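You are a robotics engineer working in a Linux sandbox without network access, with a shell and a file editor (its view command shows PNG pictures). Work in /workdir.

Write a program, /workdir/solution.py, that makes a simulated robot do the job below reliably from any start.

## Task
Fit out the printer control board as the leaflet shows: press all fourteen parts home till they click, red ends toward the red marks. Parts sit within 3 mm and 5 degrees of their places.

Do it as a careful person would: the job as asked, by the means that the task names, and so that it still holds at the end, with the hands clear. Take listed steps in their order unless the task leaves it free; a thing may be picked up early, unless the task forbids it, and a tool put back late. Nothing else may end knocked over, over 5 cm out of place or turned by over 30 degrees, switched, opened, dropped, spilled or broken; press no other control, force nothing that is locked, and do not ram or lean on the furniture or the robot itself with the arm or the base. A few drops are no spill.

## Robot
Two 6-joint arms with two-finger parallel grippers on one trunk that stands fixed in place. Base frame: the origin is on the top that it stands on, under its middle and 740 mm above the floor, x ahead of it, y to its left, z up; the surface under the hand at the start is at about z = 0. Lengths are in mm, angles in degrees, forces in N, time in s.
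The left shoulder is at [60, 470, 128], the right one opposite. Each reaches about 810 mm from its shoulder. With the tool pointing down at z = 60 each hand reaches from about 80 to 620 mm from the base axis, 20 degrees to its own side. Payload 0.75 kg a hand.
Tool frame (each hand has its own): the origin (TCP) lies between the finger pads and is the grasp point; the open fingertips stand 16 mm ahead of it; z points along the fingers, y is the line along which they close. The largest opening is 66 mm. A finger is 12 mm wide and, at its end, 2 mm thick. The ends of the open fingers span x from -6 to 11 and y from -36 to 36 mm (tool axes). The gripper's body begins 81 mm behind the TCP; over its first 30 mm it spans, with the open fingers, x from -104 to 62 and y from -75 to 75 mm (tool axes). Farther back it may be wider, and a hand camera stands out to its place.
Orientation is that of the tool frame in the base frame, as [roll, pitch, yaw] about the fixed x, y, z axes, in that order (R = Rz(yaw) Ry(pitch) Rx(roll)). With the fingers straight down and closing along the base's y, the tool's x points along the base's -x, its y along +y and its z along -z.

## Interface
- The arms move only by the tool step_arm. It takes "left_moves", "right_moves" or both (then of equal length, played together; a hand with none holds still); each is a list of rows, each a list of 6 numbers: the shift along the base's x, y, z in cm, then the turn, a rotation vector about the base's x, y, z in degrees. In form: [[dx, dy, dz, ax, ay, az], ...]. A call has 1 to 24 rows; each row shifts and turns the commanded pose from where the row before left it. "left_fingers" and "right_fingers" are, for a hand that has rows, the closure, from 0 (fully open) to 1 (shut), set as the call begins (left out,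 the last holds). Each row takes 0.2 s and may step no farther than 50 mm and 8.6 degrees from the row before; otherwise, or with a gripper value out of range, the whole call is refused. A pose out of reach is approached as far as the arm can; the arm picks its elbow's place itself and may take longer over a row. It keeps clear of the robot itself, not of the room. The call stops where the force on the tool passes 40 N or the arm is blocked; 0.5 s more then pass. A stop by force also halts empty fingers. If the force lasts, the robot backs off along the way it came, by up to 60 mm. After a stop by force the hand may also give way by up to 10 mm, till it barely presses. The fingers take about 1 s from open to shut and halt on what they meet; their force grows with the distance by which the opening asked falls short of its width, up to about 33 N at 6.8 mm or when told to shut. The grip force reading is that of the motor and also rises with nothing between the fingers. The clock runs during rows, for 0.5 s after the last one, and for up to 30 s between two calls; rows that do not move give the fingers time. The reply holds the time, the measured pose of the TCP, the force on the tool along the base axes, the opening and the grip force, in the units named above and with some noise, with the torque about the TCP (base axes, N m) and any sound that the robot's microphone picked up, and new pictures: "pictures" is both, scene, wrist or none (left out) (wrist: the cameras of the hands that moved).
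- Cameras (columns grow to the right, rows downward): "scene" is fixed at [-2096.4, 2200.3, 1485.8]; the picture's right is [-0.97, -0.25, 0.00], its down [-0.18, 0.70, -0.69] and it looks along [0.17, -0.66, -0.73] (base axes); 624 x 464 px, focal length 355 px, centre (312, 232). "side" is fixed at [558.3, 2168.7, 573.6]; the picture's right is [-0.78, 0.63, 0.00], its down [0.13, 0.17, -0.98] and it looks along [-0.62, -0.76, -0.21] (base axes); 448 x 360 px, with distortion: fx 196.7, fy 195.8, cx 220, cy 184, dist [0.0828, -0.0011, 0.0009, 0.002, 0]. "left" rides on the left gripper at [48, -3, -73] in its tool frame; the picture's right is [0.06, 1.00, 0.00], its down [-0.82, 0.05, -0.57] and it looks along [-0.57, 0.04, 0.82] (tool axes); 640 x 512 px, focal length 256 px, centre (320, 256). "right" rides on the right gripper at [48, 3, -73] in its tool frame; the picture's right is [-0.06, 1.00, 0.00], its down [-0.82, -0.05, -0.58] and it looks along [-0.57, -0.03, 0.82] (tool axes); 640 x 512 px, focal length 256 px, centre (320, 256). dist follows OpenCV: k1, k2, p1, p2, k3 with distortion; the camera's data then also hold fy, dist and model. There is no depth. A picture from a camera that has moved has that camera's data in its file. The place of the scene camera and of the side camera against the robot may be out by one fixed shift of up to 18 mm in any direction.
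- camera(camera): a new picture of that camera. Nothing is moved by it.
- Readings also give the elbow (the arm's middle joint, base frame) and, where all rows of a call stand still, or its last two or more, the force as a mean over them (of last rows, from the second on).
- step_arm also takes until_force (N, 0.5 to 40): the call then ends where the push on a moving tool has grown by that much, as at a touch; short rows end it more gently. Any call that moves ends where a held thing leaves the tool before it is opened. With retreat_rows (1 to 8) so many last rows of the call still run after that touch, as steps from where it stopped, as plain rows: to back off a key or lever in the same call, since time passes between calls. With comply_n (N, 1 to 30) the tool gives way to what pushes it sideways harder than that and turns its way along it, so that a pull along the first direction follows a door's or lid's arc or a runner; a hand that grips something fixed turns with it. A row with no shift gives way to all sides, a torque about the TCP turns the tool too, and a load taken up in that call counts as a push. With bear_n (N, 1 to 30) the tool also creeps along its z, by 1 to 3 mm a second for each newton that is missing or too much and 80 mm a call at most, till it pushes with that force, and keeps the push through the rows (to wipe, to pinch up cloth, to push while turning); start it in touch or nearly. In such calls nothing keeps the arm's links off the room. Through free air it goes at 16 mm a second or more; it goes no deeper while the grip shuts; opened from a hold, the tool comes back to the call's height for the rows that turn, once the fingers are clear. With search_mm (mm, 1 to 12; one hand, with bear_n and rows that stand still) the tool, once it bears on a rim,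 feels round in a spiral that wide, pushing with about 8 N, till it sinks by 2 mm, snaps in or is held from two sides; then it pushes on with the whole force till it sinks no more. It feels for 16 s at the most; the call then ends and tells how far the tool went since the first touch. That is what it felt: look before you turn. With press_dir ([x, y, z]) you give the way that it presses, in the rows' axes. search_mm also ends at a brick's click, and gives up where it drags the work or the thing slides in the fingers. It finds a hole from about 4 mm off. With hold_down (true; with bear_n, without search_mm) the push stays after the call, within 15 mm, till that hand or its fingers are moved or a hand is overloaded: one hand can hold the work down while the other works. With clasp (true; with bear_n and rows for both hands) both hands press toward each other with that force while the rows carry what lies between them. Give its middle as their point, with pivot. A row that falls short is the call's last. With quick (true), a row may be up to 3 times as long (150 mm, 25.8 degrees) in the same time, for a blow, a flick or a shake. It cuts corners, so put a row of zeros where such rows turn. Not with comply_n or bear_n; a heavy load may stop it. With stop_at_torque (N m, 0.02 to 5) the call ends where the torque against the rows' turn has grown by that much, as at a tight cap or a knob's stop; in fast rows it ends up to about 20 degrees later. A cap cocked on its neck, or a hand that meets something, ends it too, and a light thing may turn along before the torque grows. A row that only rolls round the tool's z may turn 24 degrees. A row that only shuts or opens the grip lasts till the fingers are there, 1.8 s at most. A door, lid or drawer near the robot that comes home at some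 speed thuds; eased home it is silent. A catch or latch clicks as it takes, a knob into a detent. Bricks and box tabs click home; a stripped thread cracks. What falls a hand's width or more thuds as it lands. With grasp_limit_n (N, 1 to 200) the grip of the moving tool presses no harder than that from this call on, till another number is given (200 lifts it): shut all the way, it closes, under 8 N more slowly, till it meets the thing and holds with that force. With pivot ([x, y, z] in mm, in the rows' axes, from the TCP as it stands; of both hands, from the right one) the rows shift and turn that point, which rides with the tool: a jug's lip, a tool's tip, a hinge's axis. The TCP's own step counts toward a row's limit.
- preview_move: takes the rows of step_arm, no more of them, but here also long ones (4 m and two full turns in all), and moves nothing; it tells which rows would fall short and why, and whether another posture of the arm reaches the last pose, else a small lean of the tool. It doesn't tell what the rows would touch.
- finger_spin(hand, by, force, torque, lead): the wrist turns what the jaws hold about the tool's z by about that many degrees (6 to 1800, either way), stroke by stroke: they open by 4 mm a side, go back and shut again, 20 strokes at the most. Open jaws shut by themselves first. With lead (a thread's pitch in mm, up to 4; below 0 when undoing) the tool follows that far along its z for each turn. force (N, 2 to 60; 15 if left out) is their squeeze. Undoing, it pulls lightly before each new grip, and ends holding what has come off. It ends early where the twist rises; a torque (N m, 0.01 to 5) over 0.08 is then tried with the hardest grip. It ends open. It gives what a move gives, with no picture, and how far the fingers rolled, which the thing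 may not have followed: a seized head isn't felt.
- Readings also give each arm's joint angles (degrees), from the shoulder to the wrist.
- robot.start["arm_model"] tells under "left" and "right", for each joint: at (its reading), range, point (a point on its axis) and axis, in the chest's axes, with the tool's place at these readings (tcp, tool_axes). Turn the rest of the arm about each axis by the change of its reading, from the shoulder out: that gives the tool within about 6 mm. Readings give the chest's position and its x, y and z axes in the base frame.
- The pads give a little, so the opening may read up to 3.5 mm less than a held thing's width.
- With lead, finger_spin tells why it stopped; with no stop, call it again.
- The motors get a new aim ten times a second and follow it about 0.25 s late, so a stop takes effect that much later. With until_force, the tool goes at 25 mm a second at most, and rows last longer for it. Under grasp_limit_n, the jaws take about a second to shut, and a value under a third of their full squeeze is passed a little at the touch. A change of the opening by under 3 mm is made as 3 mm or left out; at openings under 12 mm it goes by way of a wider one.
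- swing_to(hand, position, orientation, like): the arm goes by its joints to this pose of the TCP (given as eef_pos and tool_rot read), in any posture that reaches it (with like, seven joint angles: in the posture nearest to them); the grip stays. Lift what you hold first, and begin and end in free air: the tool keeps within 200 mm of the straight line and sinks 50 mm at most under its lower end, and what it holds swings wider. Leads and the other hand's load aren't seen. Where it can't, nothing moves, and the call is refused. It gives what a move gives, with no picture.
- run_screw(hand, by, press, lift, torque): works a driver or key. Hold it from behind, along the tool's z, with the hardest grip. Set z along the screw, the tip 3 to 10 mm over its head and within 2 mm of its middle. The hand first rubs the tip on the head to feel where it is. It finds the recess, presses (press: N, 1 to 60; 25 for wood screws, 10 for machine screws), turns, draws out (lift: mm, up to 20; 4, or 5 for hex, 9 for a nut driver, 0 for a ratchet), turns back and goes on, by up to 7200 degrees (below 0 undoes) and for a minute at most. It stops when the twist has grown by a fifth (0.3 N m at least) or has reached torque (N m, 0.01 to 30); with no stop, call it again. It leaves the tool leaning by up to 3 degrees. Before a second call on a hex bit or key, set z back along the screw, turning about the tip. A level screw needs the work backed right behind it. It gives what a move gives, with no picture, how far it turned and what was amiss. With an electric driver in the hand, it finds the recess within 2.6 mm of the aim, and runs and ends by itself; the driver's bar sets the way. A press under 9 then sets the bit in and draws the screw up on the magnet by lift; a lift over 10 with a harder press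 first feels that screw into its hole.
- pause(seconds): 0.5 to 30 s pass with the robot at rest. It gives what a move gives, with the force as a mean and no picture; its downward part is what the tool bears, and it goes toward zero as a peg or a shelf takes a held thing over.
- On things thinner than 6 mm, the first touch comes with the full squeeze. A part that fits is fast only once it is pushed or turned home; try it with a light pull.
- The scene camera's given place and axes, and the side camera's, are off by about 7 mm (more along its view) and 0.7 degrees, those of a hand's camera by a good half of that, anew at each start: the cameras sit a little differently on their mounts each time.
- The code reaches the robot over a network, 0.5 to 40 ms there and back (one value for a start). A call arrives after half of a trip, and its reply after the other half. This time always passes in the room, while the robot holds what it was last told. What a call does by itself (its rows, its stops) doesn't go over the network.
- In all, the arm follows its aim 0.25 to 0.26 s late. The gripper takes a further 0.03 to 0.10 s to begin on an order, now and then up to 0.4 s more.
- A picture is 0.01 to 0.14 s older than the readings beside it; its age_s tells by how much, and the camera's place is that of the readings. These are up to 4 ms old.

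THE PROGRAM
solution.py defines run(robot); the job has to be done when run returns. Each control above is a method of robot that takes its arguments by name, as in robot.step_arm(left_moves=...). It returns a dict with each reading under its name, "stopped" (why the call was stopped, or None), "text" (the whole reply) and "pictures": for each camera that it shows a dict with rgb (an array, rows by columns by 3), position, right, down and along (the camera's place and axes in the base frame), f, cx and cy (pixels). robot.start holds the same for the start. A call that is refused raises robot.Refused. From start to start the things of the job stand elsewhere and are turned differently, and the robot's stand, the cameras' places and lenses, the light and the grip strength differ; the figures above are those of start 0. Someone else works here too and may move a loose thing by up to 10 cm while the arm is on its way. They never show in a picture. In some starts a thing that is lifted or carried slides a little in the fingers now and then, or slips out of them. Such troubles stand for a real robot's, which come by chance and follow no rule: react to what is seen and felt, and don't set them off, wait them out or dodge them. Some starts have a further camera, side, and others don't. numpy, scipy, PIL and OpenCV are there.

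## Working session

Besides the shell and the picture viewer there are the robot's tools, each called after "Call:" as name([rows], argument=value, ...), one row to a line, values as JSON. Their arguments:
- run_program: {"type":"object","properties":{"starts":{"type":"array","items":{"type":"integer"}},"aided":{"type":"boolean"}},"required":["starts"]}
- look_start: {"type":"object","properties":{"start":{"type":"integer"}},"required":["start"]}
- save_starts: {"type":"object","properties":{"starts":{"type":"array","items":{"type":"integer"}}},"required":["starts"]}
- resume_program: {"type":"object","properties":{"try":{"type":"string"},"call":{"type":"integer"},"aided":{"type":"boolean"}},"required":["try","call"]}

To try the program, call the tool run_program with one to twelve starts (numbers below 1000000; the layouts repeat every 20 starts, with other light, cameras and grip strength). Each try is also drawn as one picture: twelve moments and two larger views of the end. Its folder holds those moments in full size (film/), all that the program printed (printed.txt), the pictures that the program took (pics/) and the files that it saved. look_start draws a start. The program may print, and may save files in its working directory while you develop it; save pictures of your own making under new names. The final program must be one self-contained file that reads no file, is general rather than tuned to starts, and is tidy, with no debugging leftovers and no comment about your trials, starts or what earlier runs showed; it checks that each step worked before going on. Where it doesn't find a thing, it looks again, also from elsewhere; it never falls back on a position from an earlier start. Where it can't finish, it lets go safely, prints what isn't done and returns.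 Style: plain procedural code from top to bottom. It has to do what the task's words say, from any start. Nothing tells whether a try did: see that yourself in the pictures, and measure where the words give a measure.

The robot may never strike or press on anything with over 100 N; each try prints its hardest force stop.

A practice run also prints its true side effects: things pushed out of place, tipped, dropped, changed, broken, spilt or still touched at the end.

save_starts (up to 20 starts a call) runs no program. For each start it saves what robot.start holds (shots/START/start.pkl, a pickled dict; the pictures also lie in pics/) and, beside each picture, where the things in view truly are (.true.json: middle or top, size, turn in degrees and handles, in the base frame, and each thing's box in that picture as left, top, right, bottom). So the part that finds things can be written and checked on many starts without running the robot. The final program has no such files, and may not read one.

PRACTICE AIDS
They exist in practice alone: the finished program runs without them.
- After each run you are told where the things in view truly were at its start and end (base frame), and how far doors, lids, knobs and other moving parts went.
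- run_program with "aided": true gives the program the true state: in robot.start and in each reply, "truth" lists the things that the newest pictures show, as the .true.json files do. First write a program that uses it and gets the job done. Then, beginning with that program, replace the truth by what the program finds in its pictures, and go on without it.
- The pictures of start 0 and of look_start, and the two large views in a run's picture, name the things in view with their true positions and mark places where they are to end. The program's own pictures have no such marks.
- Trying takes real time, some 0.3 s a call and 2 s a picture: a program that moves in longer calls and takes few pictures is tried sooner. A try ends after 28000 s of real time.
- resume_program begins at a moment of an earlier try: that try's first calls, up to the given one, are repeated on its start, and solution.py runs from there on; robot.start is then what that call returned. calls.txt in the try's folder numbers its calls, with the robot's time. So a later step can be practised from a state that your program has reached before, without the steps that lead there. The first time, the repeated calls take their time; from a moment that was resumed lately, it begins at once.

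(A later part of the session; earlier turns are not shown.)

View /tmp/a.png

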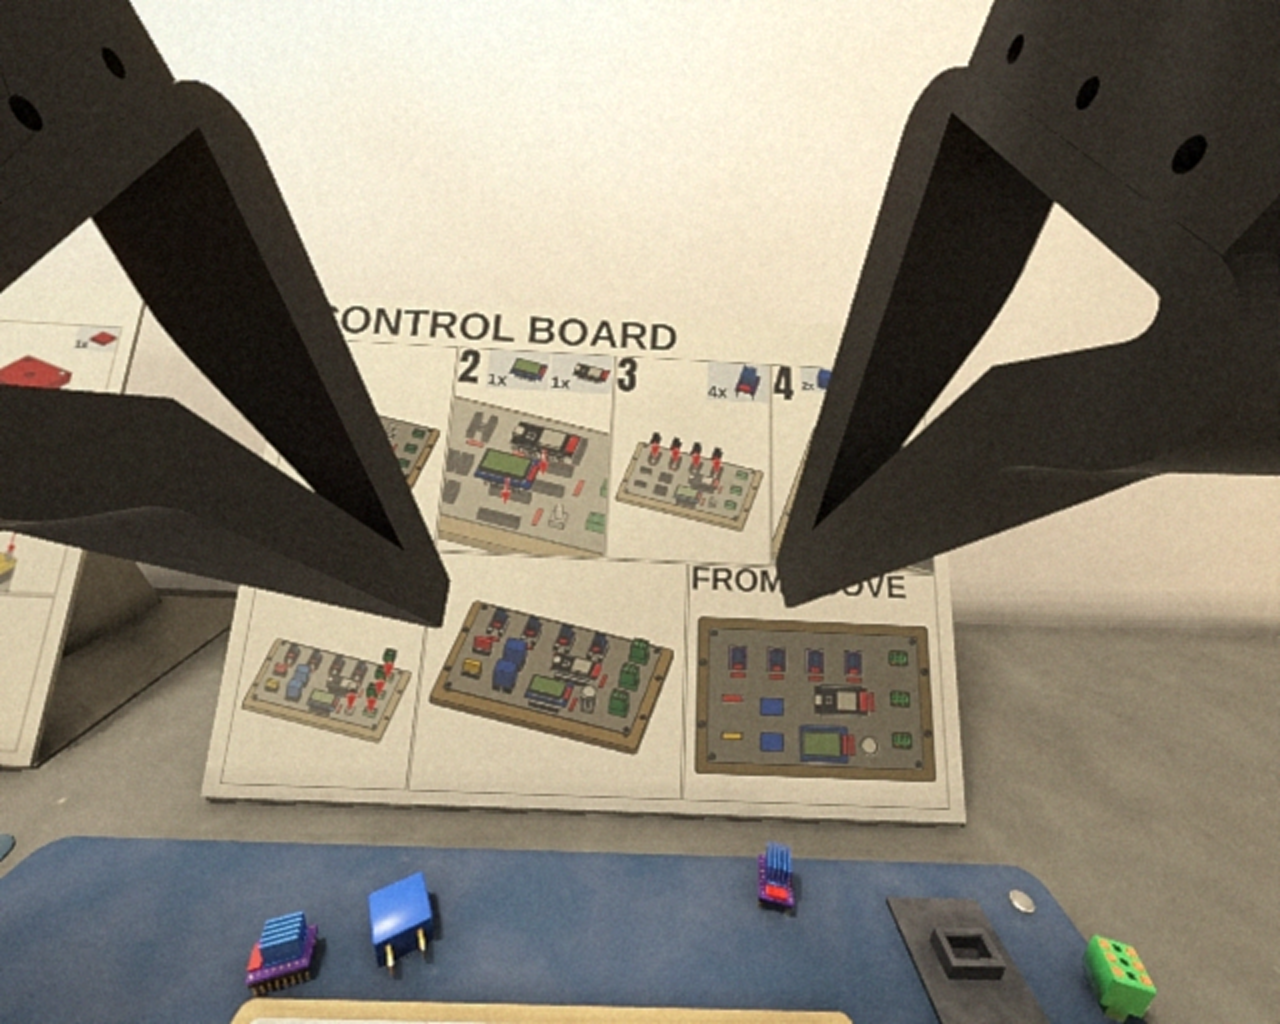

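View /tmp/b.png

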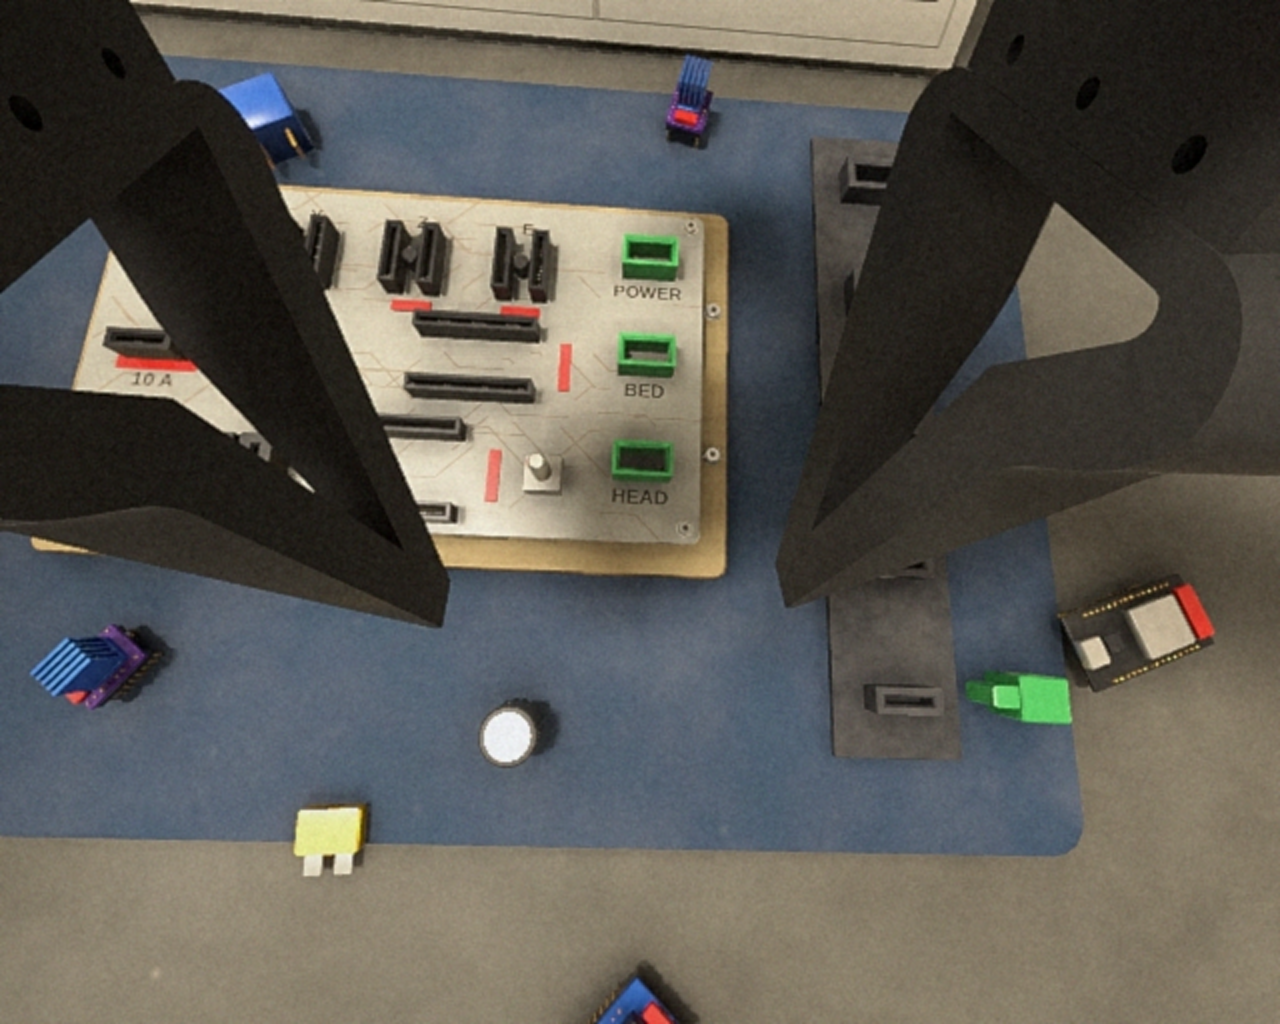

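View /workdir/runs/003_start0/film.png

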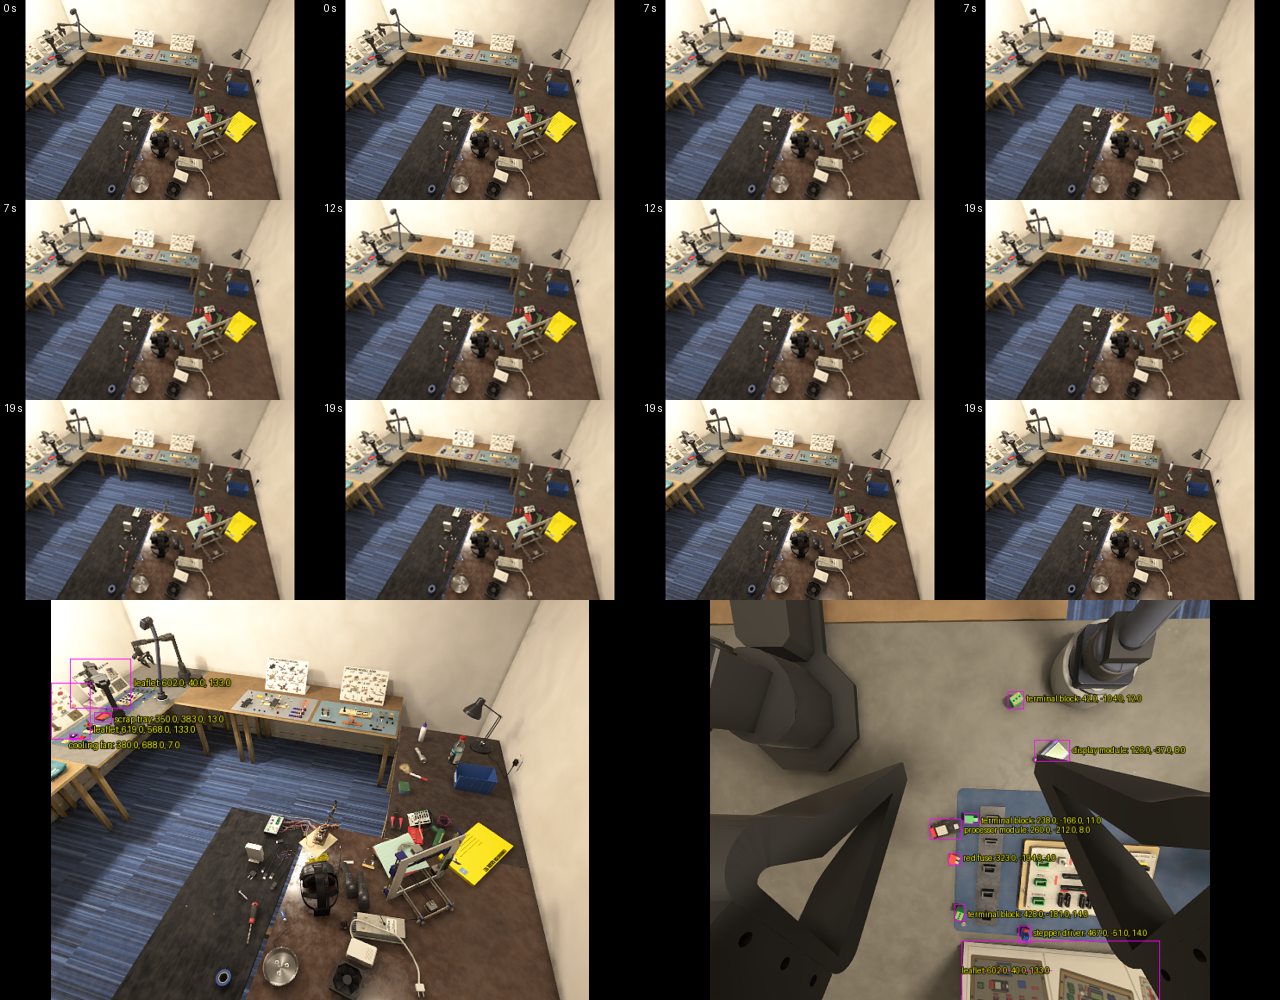

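```bash
cd /workdir; ls runs/003_start0/film; python3 -c "
import cv2,glob
for f in sorted(glob.glob('runs/003_start0/film/*'))[:3]: print(f,cv2.imread(f).shape)"
```

```text
00_0s.png
01_0s.png
02_7s.png
03_7s.png
04_7s.png
05_12s.png
06_12s.png
07_19s.png
08_19s.png
09_19s.png
10_19s.png
11_19s.png
runs/003_start0/film/00_0s.png (400, 640, 3)
runs/003_start0/film/01_0s.png (400, 640, 3)
runs/003_start0/film/02_7s.png (400, 640, 3)
```

```bash
cd /workdir; python3 -c "
import pickle,cv2,numpy as np
T=[]
for s in range(20):
    d=pickle.load(open(f'shots/{s}/start.pkl','rb'))
    acc=np.zeros((200,320,3),np.uint8)
    out=[]
    for h in ('left','right'):
        p=d['pictures'][h]
        X,Y=np.meshgrid(np.linspace(560,60,200),np.linspace(400,-400,320),indexing='ij')
        P=np.stack([X,Y,X*0+8],-1)-p['position']
        z=P@p['along'];u=p['cx']+p['f']*(P@p['right'])/z;v=p['cy']+p['f']*(P@p['down'])/z
        im=cv2.remap(p['rgb'],u.astype('f'),v.astype('f'),cv2.INTER_LINEAR)
        out.append(im)
    g=[o.astype(int).max(2) for o in out]
    acc=np.where((g[0]>g[1])[...,None],out[0],out[1])
    acc=np.where((g[1]>70)[...,None]&(Y<50)[...,None],out[1],acc)
    acc=np.where((g[0]>70)[...,None]&(Y>=50)[...,None],out[0],acc).copy()
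    cv2.putText(acc,str(s),(3,195),0,0.6,(255,255,0),2)
    T.append(acc)
    print(s,d['left_eef_pos'],d['right_eef_pos'],[ (round(d['pictures'][h]['f'],1),d['pictures'][h]['rgb'].shape[:2],d['pictures'][h].get('dist')) for h in ('left','right')],d['arm_model']['left']['point'][1],d['chest position'])
M=np.vstack([np.hstack(T[i*4:i*4+4]) for i in range(5)])
cv2.imwrite('/tmp/a.png',M[:,:,::-1])
"
```

```text
0 [344.2, 238.4, 225.8] [347.3, -69.6, 224.7] [(256.2, (512, 640), None), (256.2, (512, 640), None)] [60.0, 470.0, 0.0] [0.1, 0.3, 128.0]
1 [315.1, 162.6, 274.3] [343.8, -85.1, 224.2] [(256.2, (512, 640), None), (256.2, (512, 640), None)] [60.0, 470.0, 0.0] [-0.1, 0.2, 128.0]
2 [340.3, 101.2, 260.9] [313.6, -164.4, 226.3] [(256.2, (512, 640), None), (256.2, (512, 640), None)] [60.0, 470.0, 0.0] [-0.0, -0.0, 128.1]
3 [326.2, 138.1, 226.2] [339.2, -101.2, 225.8] [(256.2, (512, 640), None), (256.2, (512, 640), None)] [60.0, 470.0, 0.0] [-0.1, 0.1, 127.9]
4 [328.4, 134.5, 262.0] [323.6, -143.8, 226.0] [(256.2, (512, 640), None), (256.2, (512, 640), None)] [60.0, 470.0, 0.0] [-0.0, 0.1, 127.9]
5 [396.7, 469.9, 263.8] [398.1, -444.5, 268.5] [(256.2, (512, 640), None), (256.2, (512, 640), None)] [60.0, 470.0, 0.0] [0.0, -0.1, 127.9]
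6 [376.5, 315.1, 282.6] [289.9, -10.8, 224.4] [(256.2, (512, 640), None), (256.2, (512, 640), None)] [60.0, 470.0, 0.0] [-0.0, -0.1, 128.1]
7 [304.6, 287.3, 322.8] [289.3, -16.1, 224.1] [(256.2, (512, 640), None), (256.2, (512, 640), None)] [60.0, 470.0, 0.0] [-0.1, 0.0, 128.1]
8 [332.9, 121.3, 224.7] [335.3, -114.5, 225.6] [(256.2, (512, 640), None), (256.2, (512, 640), None)] [60.0, 470.0, 0.0] [-0.0, 0.0, 128.1]
9 [331.3, 125.9, 225.2] [315.8, -161.5, 225.6] [(256.2, (512, 640), None), (256.2, (512, 640), None)] [60.0, 470.0, 0.0] [0.1, -0.1, 127.9]
10 [273.8, 225.5, 329.9] [287.7, -36.2, 247.5] [(256.2, (512, 640), None), (256.2, (512, 640), None)] [60.0, 470.0, 0.0] [-0.1, 0.0, 127.9]
11 [358.6, 215.1, 226.0] [326.9, -136.9, 226.2] [(256.2, (512, 640), None), (256.2, (512, 640), None)] [60.0, 470.0, 0.0] [-0.1, 0.0, 128.0]
12 [334.4, 117.8, 225.9] [368.4, -198.7, 225.8] [(256.2, (512, 640), None), (256.2, (512, 640), None)] [60.0, 470.0, 0.0] [0.1, -0.1, 127.8]
13 [343.1, 89.9, 224.6] [298.4, -190.3, 284.7] [(256.2, (512, 640), None), (256.2, (512, 640), None)] [60.0, 470.0, 0.0] [0.2, -0.1, 127.8]
14 [346.4, 75.7, 245.5] [316.7, -157.5, 226.3] [(256.2, (512, 640), None), (256.2, (512, 640), None)] [60.0, 470.0, 0.0] [-0.0, -0.0, 127.9]
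15 [395.2, 379.0, 286.7] [350.1, -53.8, 223.8] [(256.2, (512, 640), None), (256.2, (512, 640), None)] [60.0, 470.0, 0.0] [0.1, -0.0, 128.0]
16 [326.9, 136.7, 225.2] [310.3, -172.1, 277.6] [(256.2, (512, 640), None), (256.2, (512, 640), None)] [60.0, 470.0, 0.0] [-0.1, 0.0, 128.0]
17 [330.5, 128.5, 225.8] [324.3, -141.4, 277.6] [(256.2, (512, 640), None), (256.2, (512, 640), None)] [60.0, 470.0, 0.0] [-0.0, -0.1, 128.0]
18 [325.4, 139.4, 225.0] [318.8, -154.3, 225.8] [(256.2, (512, 640), None), (256.2, (512, 640), None)] [60.0, 470.0, 0.0] [0.1, -0.2, 127.9]
19 [290.1, 4.4, 223.4] [399.9, -384.3, 277.4] [(256.2, (512, 640), None), (256.2, (512, 640), None)] [60.0, 470.0, 0.0] [0.1, -0.0, 128.1]
```

View /tmp/a.png

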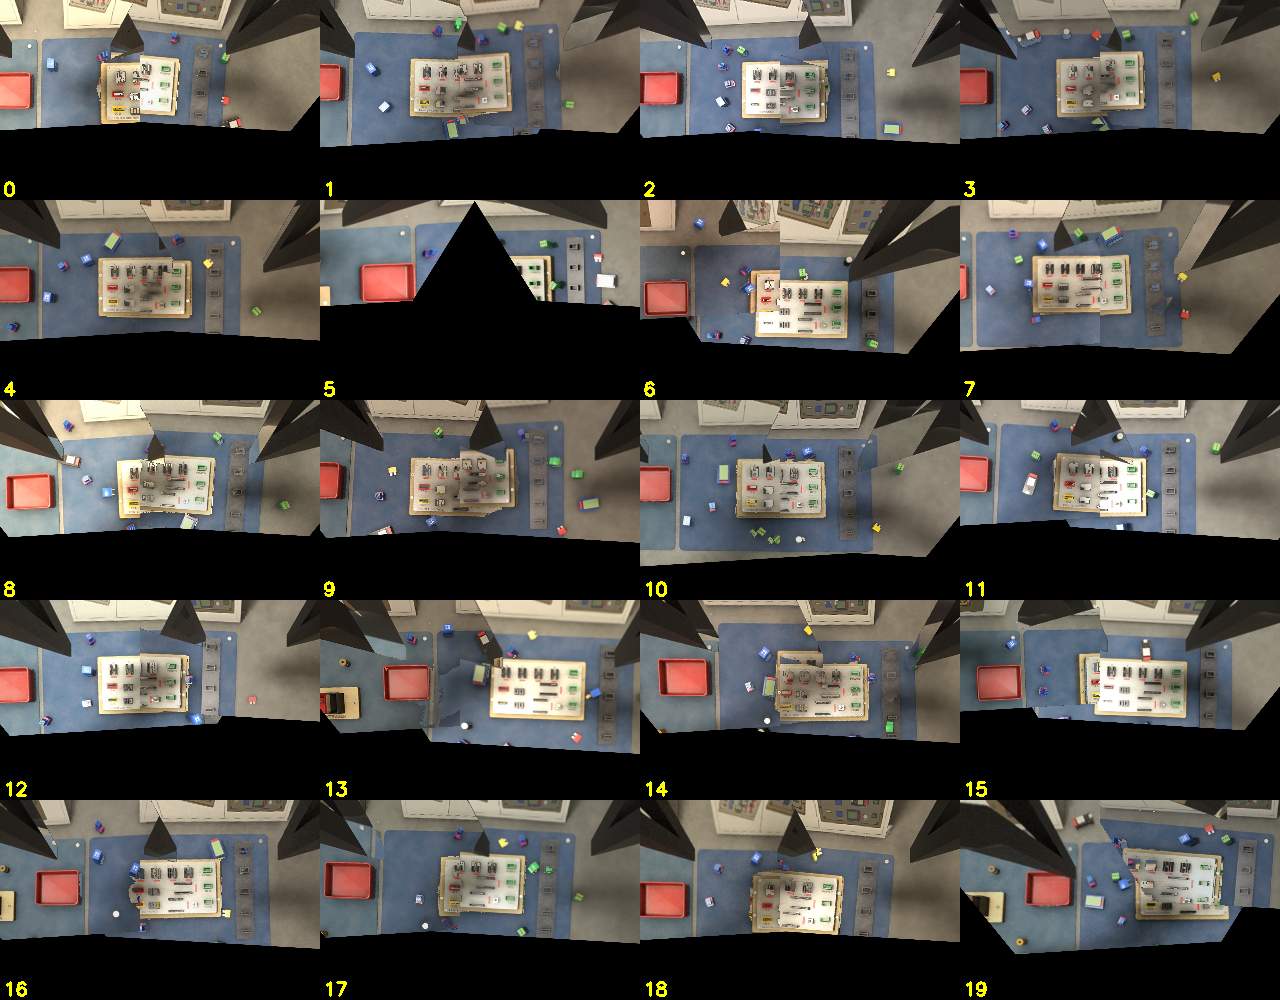

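```bash
cd /workdir; cat > dev/base.py <<'EOF'
import numpy as np, pickle, time
from scipy.spatial.transform import Rotation as Rot
LOG=[]
SIDE={'left':1,'right':-1}
def rx(a): return Rot.from_euler('x',a,degrees=True).as_matrix()
def ry(a): return Rot.from_euler('y',a,degrees=True).as_matrix()
def rz(a): return Rot.from_euler('z',a,degrees=True).as_matrix()
TOOL=np.array([[0,0,1.],[0,1,0],[-1,0,0]])
def fk(h,q):
    # q: heading, shoulder, elbow, roll, wrist, spin (mirror-free signs)
    R=rz(q[0]); p=np.array([60,470*SIDE[h],128.]); R=R@ry(q[1]); p=p+R@[60,0,300]
    R=R@ry(q[2]-90); p=p+R@[300,0,0]; R=R@rx(q[3])@ry(q[4])@rx(q[5])
    return p+R@[199.7,0,0],R@TOOL
def ik(h,p,R):
    F=R@TOOL.T; w=np.array(p)-199.7*F[:,0]-[60,470*SIDE[h],128]
    q0=np.degrees(np.arctan2(w[1],w[0])); r=np.hypot(w[0],w[1]); d=np.linalg.norm(w); a=np.hypot(60,300)
    c=(d*d-a*a-9e4)/(600*a)
    if c>1: return None
    e=np.arccos(c); o=np.arctan2(60,300)
    q1=np.arctan2(r,w[2])-np.arctan2(300*np.sin(e),a+300*np.cos(e))-o
    q1,q2=np.degrees([q1,e+o])
    q3,q4,q5=Rot.from_matrix((rz(q0)@ry(q1+q2-90)).T@F).as_euler('XYX',degrees=True)
    return np.array([q0,q1,q2,q3,q4,q5])
def joints(r,h):
    j=r[h+'_joint angles']; s=-SIDE[h]
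    return np.array([s*j[0],j[1],j[3],s*j[4],j[5],s*j[6]])
def ok(h,p,R):
    q=ik(h,p,R)
    return q is not None and q[2]>20 and q[1]<68 and q[4]<124 and abs(q[5])<172 and abs(q[3])<170
def pose(r,h):
    return np.array(r[h+'_eef_pos'],float), Rot.from_euler('xyz',r[h+'_tool_rot'],degrees=True).as_matrix()
def down(yaw=0,tilt=0,roll=0):
    return rz(yaw)@np.diag([-1.,1,-1])@ry(tilt)@rx(roll)
class S: pass
def init(robot):
    S.r=robot.start; S.robot=robot
    S.cmd={h:pose(robot.start,h) for h in('left','right')}
    LOG.append(dict(robot.start,tag='start',hand=None))
def rows(h,p,R,step=40,astep=7):
    p0,R0=S.cmd[h]
    d=np.array(p,float)-p0; rv=Rot.from_matrix(R@R0.T).as_rotvec(degrees=True)
    n=int(max(1,np.ceil(np.linalg.norm(d)/step),np.ceil(np.linalg.norm(rv)/astep)))
    return [[float(v) for v in list(d/n/10)+list(rv/n)]]*n
def go(h,p,R,pic=True,tag='',settle=2,step=40,quiet=False,**kw):
    if not ok(h,p,R):
        print(tag,'SKIP',ik(h,p,R)); return None
    rs=rows(h,p,R,step)+[[0]*6]*settle
    while rs:
        a,rs=rs[:24],rs[24:]
        r=S.robot.step_arm(**{h+'_moves':a},pictures='wrist' if pic and not rs else 'none',**kw)
    S.cmd[h]=(np.array(p,float),R); S.r=r
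    q,Q=pose(r,h)
    if not quiet or r['stopped']: print(tag,h,'t',r['time'],'err',np.round(q-p,1),np.round(Rot.from_matrix(Q@R.T).as_rotvec(degrees=True),1),'F',r[h+'_ft_force'],r['stopped'])
    r['tag']=tag; r['hand']=h; r['cmd']=(np.array(p,float),R)
    LOG.append(r)
    return r
CAM=np.array([48,0,-73.])
def look(h,target,dist,yaw,tilt,roll=0,up=-12,**kw):
    # put target on the ray 'up' degrees from the camera axis
    R=down(yaw,tilt,roll); a=np.radians(34.8+up*-1)
    d=R@[-np.sin(a),0,np.cos(a)]
    return go(h,np.array(target)-dist*d-R@CAM,R,**kw)
def save():
    pickle.dump(LOG,open('log.pkl','wb'))
EOF
python3 -c "
import sys; sys.path.insert(0,'dev')
from base import *
L=pickle.load(open('runs/003_start0/log.pkl','rb'))
for r in L[:4]+L[-3:]:
  for h in ('left','right'):
    p,R=pose(r,h); print(h,ik(h,p,R).round(1),joints(r,h))
"

```

```text
left [-30.5 -14.7 101.6  -0.   93.3 -30.5] [-3.040e+01 -1.460e+01  1.015e+02 -1.000e-01  9.340e+01 -3.040e+01]
right [ 54.3  30.3  46.8  -0.  103.7  54.2] [ 54.3  30.4  46.6   0.  103.8  54.2]
left [-30.4 -14.8 101.7  -0.   93.3 -30.4] [-3.040e+01 -1.470e+01  1.016e+02 -1.000e-01  9.340e+01 -3.040e+01]
right [ 68.2  51.2  16.1 -32.3  96.8  58.9] [ 68.3  52.9  12.8 -32.4  98.2  58. ]
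left [-3.040e+01 -1.470e+01  1.017e+02 -1.000e-01  9.340e+01 -3.040e+01] [-3.040e+01 -1.470e+01  1.016e+02 -1.000e-01  9.340e+01 -3.040e+01]
right [ 68.3  51.1  16.4 -32.4  96.7  59. ] [ 68.3  52.8  13.  -32.4  98.1  58. ]
left [-3.040e+01 -1.480e+01  1.017e+02 -1.000e-01  9.340e+01 -3.040e+01] [-3.040e+01 -1.470e+01  1.017e+02 -1.000e-01  9.340e+01 -3.040e+01]
right [ 56.6   3.7  95.  -31.9  64.9  65.3] [ 56.6   3.7  95.  -31.8  64.9  65.2]
left [-3.030e+01 -1.500e+01  1.019e+02 -1.000e-01  9.340e+01 -3.040e+01] [-3.030e+01 -1.490e+01  1.018e+02 -1.000e-01  9.350e+01 -3.030e+01]
right [56.8 39.2 59.  20.5 95.  56.8] [56.8 39.3 58.9 20.6 95.  56.7]
left [-3.030e+01 -1.500e+01  1.019e+02 -1.000e-01  9.340e+01 -3.040e+01] [-3.030e+01 -1.490e+01  1.018e+02 -1.000e-01  9.350e+01 -3.030e+01]
right [ 38.2   9.2 109.4  15.7  82.7  33.9] [ 38.2   9.3 109.2  15.7  82.8  33.9]
left [-3.030e+01 -1.500e+01  1.019e+02 -1.000e-01  9.340e+01 -3.040e+01] [-3.030e+01 -1.490e+01  1.018e+02 -1.000e-01  9.350e+01 -3.030e+01]
right [ 62.2  -0.6  86.7  22.4 105.6  66.9] [ 62.2  -0.5  86.6  22.5 105.6  67. ]
```

```bash
cd /workdir; cat dev/base.py > solution.py; cat >> solution.py <<'EOF'
def run(robot):
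    init(robot)
    go('right',[300,-300,250],down(0),tag='park',pic=False)
    for y in (190,110,30):
        for z,x in ((190,590),(70,535)):
            look('left',[x,y,z],170,-15,-50,up=10,tag='leaf')
    go('left',[300,100,200],down(0,0),pic=False)
    B=np.array([350,35,10.])
    for (dx,dy,d,yaw,tilt,roll,up) in [(0,0,230,0,20,0,15),(0,0,230,-40,20,0,15),(0,60,150,0,15,0,15),(0,0,150,0,15,0,15),(0,60,150,-90,15,0,15),(0,0,150,-90,15,0,15),(0,60,150,-150,15,0,15),(0,60,150,-150,-10,0,15),(0,50,150,-60,-15,0,15),(20,60,140,0,-15,0,15),(-20,60,140,0,-15,0,15),(0,60,140,60,-5,0,15),(0,60,130,0,30,0,15)]:
        look('left',B+[dx,dy,0],d,yaw,tilt,roll,up,tag='board')
    go('left',[300,250,200],down(0,0),pic=False)
    go('right',[300,-100,200],down(0,0),pic=False)
    for (dx,dy,d,yaw,tilt,roll,up) in [(0,-30,230,0,20,0,15),(0,-30,230,40,20,0,15),(0,-60,150,0,15,0,15),(0,-20,150,0,10,0,15),(0,-60,150,90,15,0,15),(0,-10,150,90,15,0,15),(0,-60,150,150,15,0,15),(0,-60,150,150,-10,0,15),(0,-40,150,60,-15,0,15),(20,-50,140,0,-15,0,15),(-20,-50,140,0,-15,0,15),(0,-60,140,-60,-5,0,15),(0,-60,130,0,30,0,15),(0,-160,170,0,20,0,15),(0,-160,170,90,0,0,15)]:
        look('right',B+[dx,dy,0],d,yaw,tilt,roll,up,tag='board')
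    go('right',[300,-100,150],down(0,0),pic=False)
    for f in (0,1):
        go('right',[300,-100,150],down(0,0),tag='f',right_fingers=f,settle=6)
        go('left',[300,80,160],down(-90,-55),tag='grip')
    go('right',[300,-100,150],down(90,0),tag='f',right_fingers=0.5,settle=6)
    go('left',[300,100,160],down(-90,-55),tag='grip')
    save()
EOF
```

```text
(no output)
```

Call:
run_program(starts=[0])

```text
start 0: the program ran to its end; ended at 79 s after 37 calls; force stops 2, the hardest at 45 N; side effects: none; picture: runs/004_start0/film.png
truly, at the start (base frame, mm): stepper driver middle [431.0, 158.0, 14.0], turned -162.0 degrees; stepper driver middle [467.0, -51.0, 14.0], turned -103.0 degrees; red fuse middle [323.0, -194.0, 4.0], turned -13.0 degrees; plug-in relay middle [410.0, 279.0, 17.0], turned -4.0 degrees; plug-in relay middle [443.0, 115.0, 10.0], turned -60.0 degrees; terminal block middle [428.0, -181.0, 14.0], turned -18.0 degrees; processor module middle [260.0, -212.0, 8.0], turned -70.0 degrees; scrap tray middle [350.0, 383.0, 13.0], turned -90.0 degrees; leaflet middle [602.0, 40.0, 133.0], turned -90.0 degrees; worn gear middle [405.0, 538.0, 9.0], turned -90.0 degrees; leaflet middle [619.0, 568.0, 133.0], turned -90.0 degrees
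truly, at the end (base frame, mm): stepper driver middle [431.0, 158.0, 14.0], turned -162.0 degrees; red fuse middle [323.0, -194.0, 4.0], turned -13.0 degrees; yellow fuse middle [187.0, 56.0, 5.0], turned 93.0 degrees; plug-in relay middle [443.0, 115.0, 10.0], turned -60.0 degrees; terminal block middle [238.0, -166.0, 11.0], turned -90.0 degrees; terminal block middle [428.0, -181.0, 14.0], turned -18.0 degrees; processor module middle [260.0, -212.0, 8.0], turned -70.0 degrees; display module middle [126.0, -37.0, 8.0], turned -43.0 degrees; menu knob middle [222.0, 1.0, 10.0], turned 46.0 degrees; leaflet middle [602.0, 40.0, 133.0], turned -90.0 degrees; scrap tray middle [350.0, 383.0, 13.0], turned -90.0 degrees
eft t 28.1 err [-0.8  3.1 -0.7] [0.9 1.3 0.2] F [-9.9, 11.3, -2.4] None
board left t 31.7 err [  0.4   3.2 -11.3] [ 0.9  1.7 -0.4] F [9.1, -9.6, -1.3] None
board left t 34.4 err [-1.5  5.3 -0.4] [ 0.2 -0.3 -0. ] F [-6.2, 10.4, -1.2] None
board left t 35.5 err [ -0.3   1.5 -12.2] [1.7 0.3 0.1] F [6.9, -12.0, -0.5] None
board left t 38.2 err [-3.1  3.1 -1.2] [ 1.1 -0.4 -0.4] F [-7.1, 9.8, -2.1] None
board left t 41.2 err [-2.4  3.1 -2.2] [ 0.2 -0.5  0.3] F [-15.5, 13.2, -0.9] None
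 left t 42.1 err [  67.5 -141.4 -151.4] [-0.2 26.5  2. ] F [-12.5, 11.3, -0.5] stopped in row 3 (left hand): the force on the tool passed its limit at 45 N (the readings are from after the stop); the commanded pose is now the measured one
 right t 44.2 err [-1.3 -0.6  5.6] [ 0.4 -0.1 -0.1] F [-6.3, -11.5, -6.3] None
board SKIP None
board SKIP None
board right t 46.0 err [ 1.8 -3.3 12.2] [-0.3 -0.2 -0.3] F [-15.6, -23.0, -0.5] None
board SKIP None
board SKIP [ 60.45355307  61.76146597  18.1890625   -7.96819021 112.97063094
 -31.82872588]
board SKIP None
board right t 47.8 err [21.7 -9.3  5.7] [-2.000e-01  1.000e-01 -1.156e+02] F [-10.5, -16.8, -3.1] None
board right t 48.9 err [2.1 0.9 3.8] [ -35.1    8.7 -109.3] F [-8.4, -8.9, -0.3] None
board right t 52.4 err [  1.3  -2.4 -12.5] [  10.9   41.4 -106.9] F [9.2, 10.7, -0.9] None
board right t 54.8 err [ 1.5 -3.7  5.6] [  41.4   10.5 -102.1] F [-5.6, -10.6, -0.1] None
board right t 55.5 err [35.2 -3.1  2.2] [  40.7   10.3 -101.7] F [3.5, 5.3, 2.0] None
board right t 56.2 err [ 1.2  3.3 -0.2] [ 25.9 -10.7 -46.4] F [1.5, 3.5, -0.1] None
board SKIP None
board right t 59.1 err [-0.1  4.6  4.4] [  0.2  18.2 -52.2] F [-11.9, -6.1, -0.3] None
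board right t 62.9 err [ 3.2  3.4 -2. ] [-19.6  19.6 -48.9] F [7.5, 6.7, 2.1] None
 right t 66.4 err [ 4.8  5.7 -6.4] [ 16.7  18.9 -48.9] F [9.2, 7.7, 1.5] None
f right t 68.3 err [ 4.5  5.6 -6.3] [ 16.7  18.9 -48.9] F [7.2, 8.1, 0.4] None
grip left t 69.6 err [  67.5   19.1 -117.6] [61.7 57.4 67.9] F [5.0, -4.0, 0.8] stopped in row 4 (left hand): the force on the tool passed its limit at 42 N (the readings are from after the stop); the commanded pose is now the measured one
f right t 72.3 err [ 4.4  5.4 -6.4] [ 16.7  19.  -48.8] F [2.2, 2.0, 0.0] None
grip left t 73.4 err [  67.1   19.1 -117.7] [61.8 57.5 67.9] F [3.6, -3.3, 0.1] None
f right t 77.8 err [ 4.1  4.9 -2.7] [-19.3  17.9 -49. ] F [-9.4, -12.4, -3.7] None
grip left t 78.9 err [  64.9   14.6 -118.9] [61.6 58.1 67.7] F [14.5, -14.6, 1.8] None
```

```bash
cd /workdir; head -24 runs/004_start0/printed.txt | cut -c1-150; python3 -c "
import sys; sys.path.insert(0,'dev')
from base import *
import cv2
np.set_printoptions(suppress=True,precision=1,linewidth=150)
L=pickle.load(open('runs/004_start0/log.pkl','rb'))
for i,r in enumerate(L[1:],1):
    h=r['hand']; print(i,r['tag'],h,r[h+'_eef_pos'],joints(r,h), r['stopped'] is not None, 'pics' if r['pictures'] else '')
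print(L[25]['text'])
"
```

```text
park right t 2.2 err [2.  1.1 5.2] [ 0.1  0.4 -0.3] F [7.3, 6.0, 2.4] None
leaf left t 4.7 err [-1.   1.   5.4] [-0.7 -0.2 -0.3] F [-0.5, -1.1, 4.4] None
leaf left t 6.4 err [-0.3  4.3  7.5] [-0.6 -0.7 -0. ] F [1.4, -2.2, 3.8] None
leaf left t 8.1 err [-3.   2.3 -5. ] [-0.2  0.2 -0.2] F [-9.0, 10.5, -3.8] None
leaf left t 9.8 err [1.2 2.9 5. ] [-0.6 -0.6 -0. ] F [1.7, -3.0, 4.1] None
leaf left t 11.6 err [ 1.4  3.1 -7.5] [-0.1  0.1 -0.2] F [-9.8, 14.2, -5.0] None
leaf left t 13.3 err [ 0.2  1.8 -1. ] [-0.1 -0.2 -0. ] F [3.7, -5.0, 2.6] None
 left t 15.8 err [  1.1  -1.1 -16.3] [ 1.8  0.6 -0.3] F [-3.1, 2.2, -6.9] None
board SKIP None
board SKIP None
board left t 17.5 err [-3.5  3.4  0.1] [ 0.5 -0.3  0.5] F [-11.2, 11.3, -2.7] None
board left t 18.8 err [ 0.3  2.8 -1.4] [ 0.2 -0.4  0.2] F [-14.6, 17.7, -4.0] None
board left t 22.4 err [ -0.5   3.8 -16.8] [1.2 2.2 0.4] F [8.9, -11.7, -2.1] None
board left t 23.7 err [ 0.9  3.6 -0.9] [-0.2  1.1  0.1] F [-12.9, 22.2, -4.4] None
board left t 26.4 err [ -2.    1.6 -14.1] [2.3 2.6 0.4] F [7.0, -13.9, -1.2] None
board left t 28.1 err [-0.8  3.1 -0.7] [0.9 1.3 0.2] F [-9.9, 11.3, -2.4] None
board left t 31.7 err [  0.4   3.2 -11.3] [ 0.9  1.7 -0.4] F [9.1, -9.6, -1.3] None
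board left t 34.4 err [-1.5  5.3 -0.4] [ 0.2 -0.3 -0. ] F [-6.2, 10.4, -1.2] None
board left t 35.5 err [ -0.3   1.5 -12.2] [1.7 0.3 0.1] F [6.9, -12.0, -0.5] None
board left t 38.2 err [-3.1  3.1 -1.2] [ 1.1 -0.4 -0.4] F [-7.1, 9.8, -2.1] None
board left t 41.2 err [-2.4  3.1 -2.2] [ 0.2 -0.5  0.3] F [-15.5, 13.2, -0.9] None
 left t 42.1 err [  67.5 -141.4 -151.4] [-0.2 26.5  2. ] F [-12.5, 11.3, -0.5] stopped in row 3 (left hand): the force on the tool passed its limit at
 right t 44.2 err [-1.3 -0.6  5.6] [ 0.4 -0.1 -0.1] F [-6.3, -11.5, -6.3] None
board SKIP None
1 park right [302.0, -298.9, 255.2] [ 35.1 -11.6  97.6   0.3  94.3  35.3] False 
2 leaf left [514.4, 211.0, 229.8] [-35.3   4.4  98.1  29.   32.1 -38.7] False pics
3 leaf left [460.1, 214.3, 111.9] [-40.5   6.2 121.1  76.7  19.7 -93. ] False pics
4 leaf left [512.4, 132.3, 219.4] [-44.2  14.2  86.6  35.9  38.8 -49.3] False pics
5 leaf left [461.6, 132.9, 109.4] [-49.5  15.7 107.6  67.6  28.  -88.8] False pics
6 leaf left [516.8, 53.1, 216.9] [-50.6  26.8  67.7  36.6  47.7 -51.1] False pics
7 leaf left [460.6, 51.8, 103.4] [-56.3  26.8  90.5  58.9  36.2 -82.5] False pics
8  left [301.1, 98.9, 183.7] [-57.2  18.   74.3   0.4  89.6 -56.8] False 
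9 board left [361.4, 98.4, 76.6] [-46.6  35.1  68.4 -10.4  87.1 -45.6] False pics
10 board left [365.2, 37.8, 75.1] [-50.6  47.2  46.6 -11.3  95.7 -51. ] False pics
11 board left [349.5, 83.9, 59.7] [-56.1  40.5  62.3   7.1  92.   33.1] False pics
12 board left [350.9, 23.7, 75.6] [-59.4  54.4  32.9   6.9 106.   31.9] False pics
13 board left [335.1, 89.1, 62.4] [-60.   29.1  81.5  14.6  73.4  85.3] False pics
14 board left [361.8, 105.4, 75.9] [-46.2  29.3  77.8 -10.3  77.  106.2] False pics
15 board left [340.2, 105.8, 63.8] [-51.1  17.7  99.7  -4.1  49.7  11.4] False pics
16 board left [353.9, 100.3, 66.5] [-56.9  22.3  92.1  15.2  58.2 -63.9] False pics
17 board left [315.1, 96.5, 54.7] [-61.6  21.3  96.1  16.1  58.1 -69.4] False pics
18 board left [344.6, 94.2, 67.4] [ -55.2   28.7   80.     5.7   74.  -116.5] False pics
19 board left [375.7, 98.1, 48.5] [-41.9  48.1  53.8 -19.6 100.4 -42. ] False pics
20  left [367.5, 108.6, 48.6] [-42.2  42.5  63.3 -18.   93.9 -42.2] True 
21  right [298.7, -100.6, 205.6] [57.1 15.7 73.4  0.2 90.5 57.1] False 
22 board right [366.7, -28.3, 88.7] [ 51.   50.4  37.9  11.6 101.1  52.6] False pics
23 board right [358.8, -26.8, 82.2] [ 54.1  58.1  24.5   5.6 111.7  21.1] False pics
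24 board right [364.7, -31.4, 80.4] [ 50.3  62.5  17.5  14.8 116.3  18.2] False pics
25 board right [341.1, -25.0, 62.6] [51.7 28.  85.3 20.5 52.  93.8] False pics
26 board right [356.9, -18.7, 72.5] [ 60.   26.7  85.7 -12.8  46.2 175.2] False pics
27 board right [350.6, -18.1, 69.1] [ 60.7  26.7  86.3 -12.9  46.3 175.5] False pics
28 board right [348.9, -17.8, 68.4] [ 60.7  26.7  86.3 -12.3  46.3 175.5] False pics
29 board right [370.6, -120.4, 99.4] [34.1 29.7 79.6 35.6 82.9 79.6] False pics
30 board right [353.2, -131.2, 94.9] [ 44.4  38.5  61.6  11.1 104.5   4.6] False pics
31  right [304.8, -94.3, 143.6] [47.1 12.1 94.1 24.7 65.7 88. ] False 
32 f right [304.5, -94.4, 143.7] [47.2 12.  94.2 24.7 65.7 88. ] False pics
33 grip left [367.5, 99.1, 42.4] [-44.   43.1  62.5 -15.3  92.2 -35.2] True pics
34 f right [304.4, -94.6, 143.6] [47.2 12.  94.3 24.8 65.7 87.9] False pics
35 grip left [367.1, 99.1, 42.3] [-44.   43.1  62.5 -15.5  92.1 -35.2] False pics
36 f right [304.1, -95.1, 147.3] [ 51.5  35.   57.3  13.  109.9  13.3] False pics
37 grip left [364.9, 114.6, 41.1] [-42.8  40.6  67.6 -15.6  90.  -33.4] False pics
time: 52.4
left_eef_pos: [368.5, 109.2, 47.3]
left_tool_rot: [179.5, -27.1, -177.7]
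left_ft_force: [-4.7, 5.2, 1.1]
left_mean force: [-5.03, 5.15, 0.48]
left_moment: [0.05, 0.17, -0.01]
left_finger_gap: 66.0
left_finger_force: 0.0
left_joint angles: [41.9, 43.0, 0.0, 62.8, 18.3, 94.5, 42.2]
left_elbow: [245.1, 304.0, 306.9]
right_eef_pos: [341.1, -25.0, 62.6]
right_tool_rot: [168.0, -19.6, 129.3]
right_ft_force: [9.2, 10.7, -0.9]
right_mean force: [9.34, 10.41, -2.35]
right_moment: [-0.21, 0.24, 0.1]
right_finger_gap: 66.0
right_finger_force: 0.0
right_joint angles: [51.7, 28.0, 0.0, 85.3, 20.5, 52.0, 93.8]
right_elbow: [179.7, -318.2, 364.8]
right joints allow a turn about the tool's z of: [80.0, -270.0]
chest position: [0.1, 0.3, 128.0]
chest axes: [[1.0, 0.0, 0.0], [0.0, 1.0, 0.0], [0.0, 0.0, 1.0]]
stops so far: 1, the hardest at 45 N
```

```bash
cd /workdir; cat > dev/v.py <<'EOF'
import cv2,numpy as np,pickle
def mont(ims,cols,path='/tmp/a.png',scale=1,labels=None,interp=cv2.INTER_CUBIC):
    ims=[cv2.resize(np.ascontiguousarray(i),None,fx=scale,fy=scale,interpolation=interp if scale>=1 else cv2.INTER_AREA) for i in ims]
    H=max(i.shape[0] for i in ims);W=max(i.shape[1] for i in ims)
    rows=(len(ims)+cols-1)//cols
    M=np.zeros((H*rows,W*cols,3),np.uint8)
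    for k,i in enumerate(ims):
        M[k//cols*H:k//cols*H+i.shape[0],k%cols*W:k%cols*W+i.shape[1]]=i
        if labels is not None: cv2.putText(M,str(labels[k]),(k%cols*W+3,k//cols*H+14),0,0.5,(255,255,0),1,cv2.LINE_AA)
    cv2.imwrite(path,M[:,:,::-1])
def load(run): 
    import glob
    return pickle.load(open(glob.glob(f'/workdir/runs/{run}*/log.pkl')[0],'rb'))
def pic(r): return r['pictures'][r['hand']]
EOF
python3 -c "
import sys; sys.path.insert(0,'dev')
from v import *
L=load('004')
mont([np.rot90(pic(L[i])['rgb'],2) for i in (2,4,6,3,5,7)],3,scale=1)
mont([pic(L[i])['rgb'] for i in (19,33,9,15)],2,'/tmp/b.png',labels=(19,33,9,15))
"
```

```text
(no output)
```

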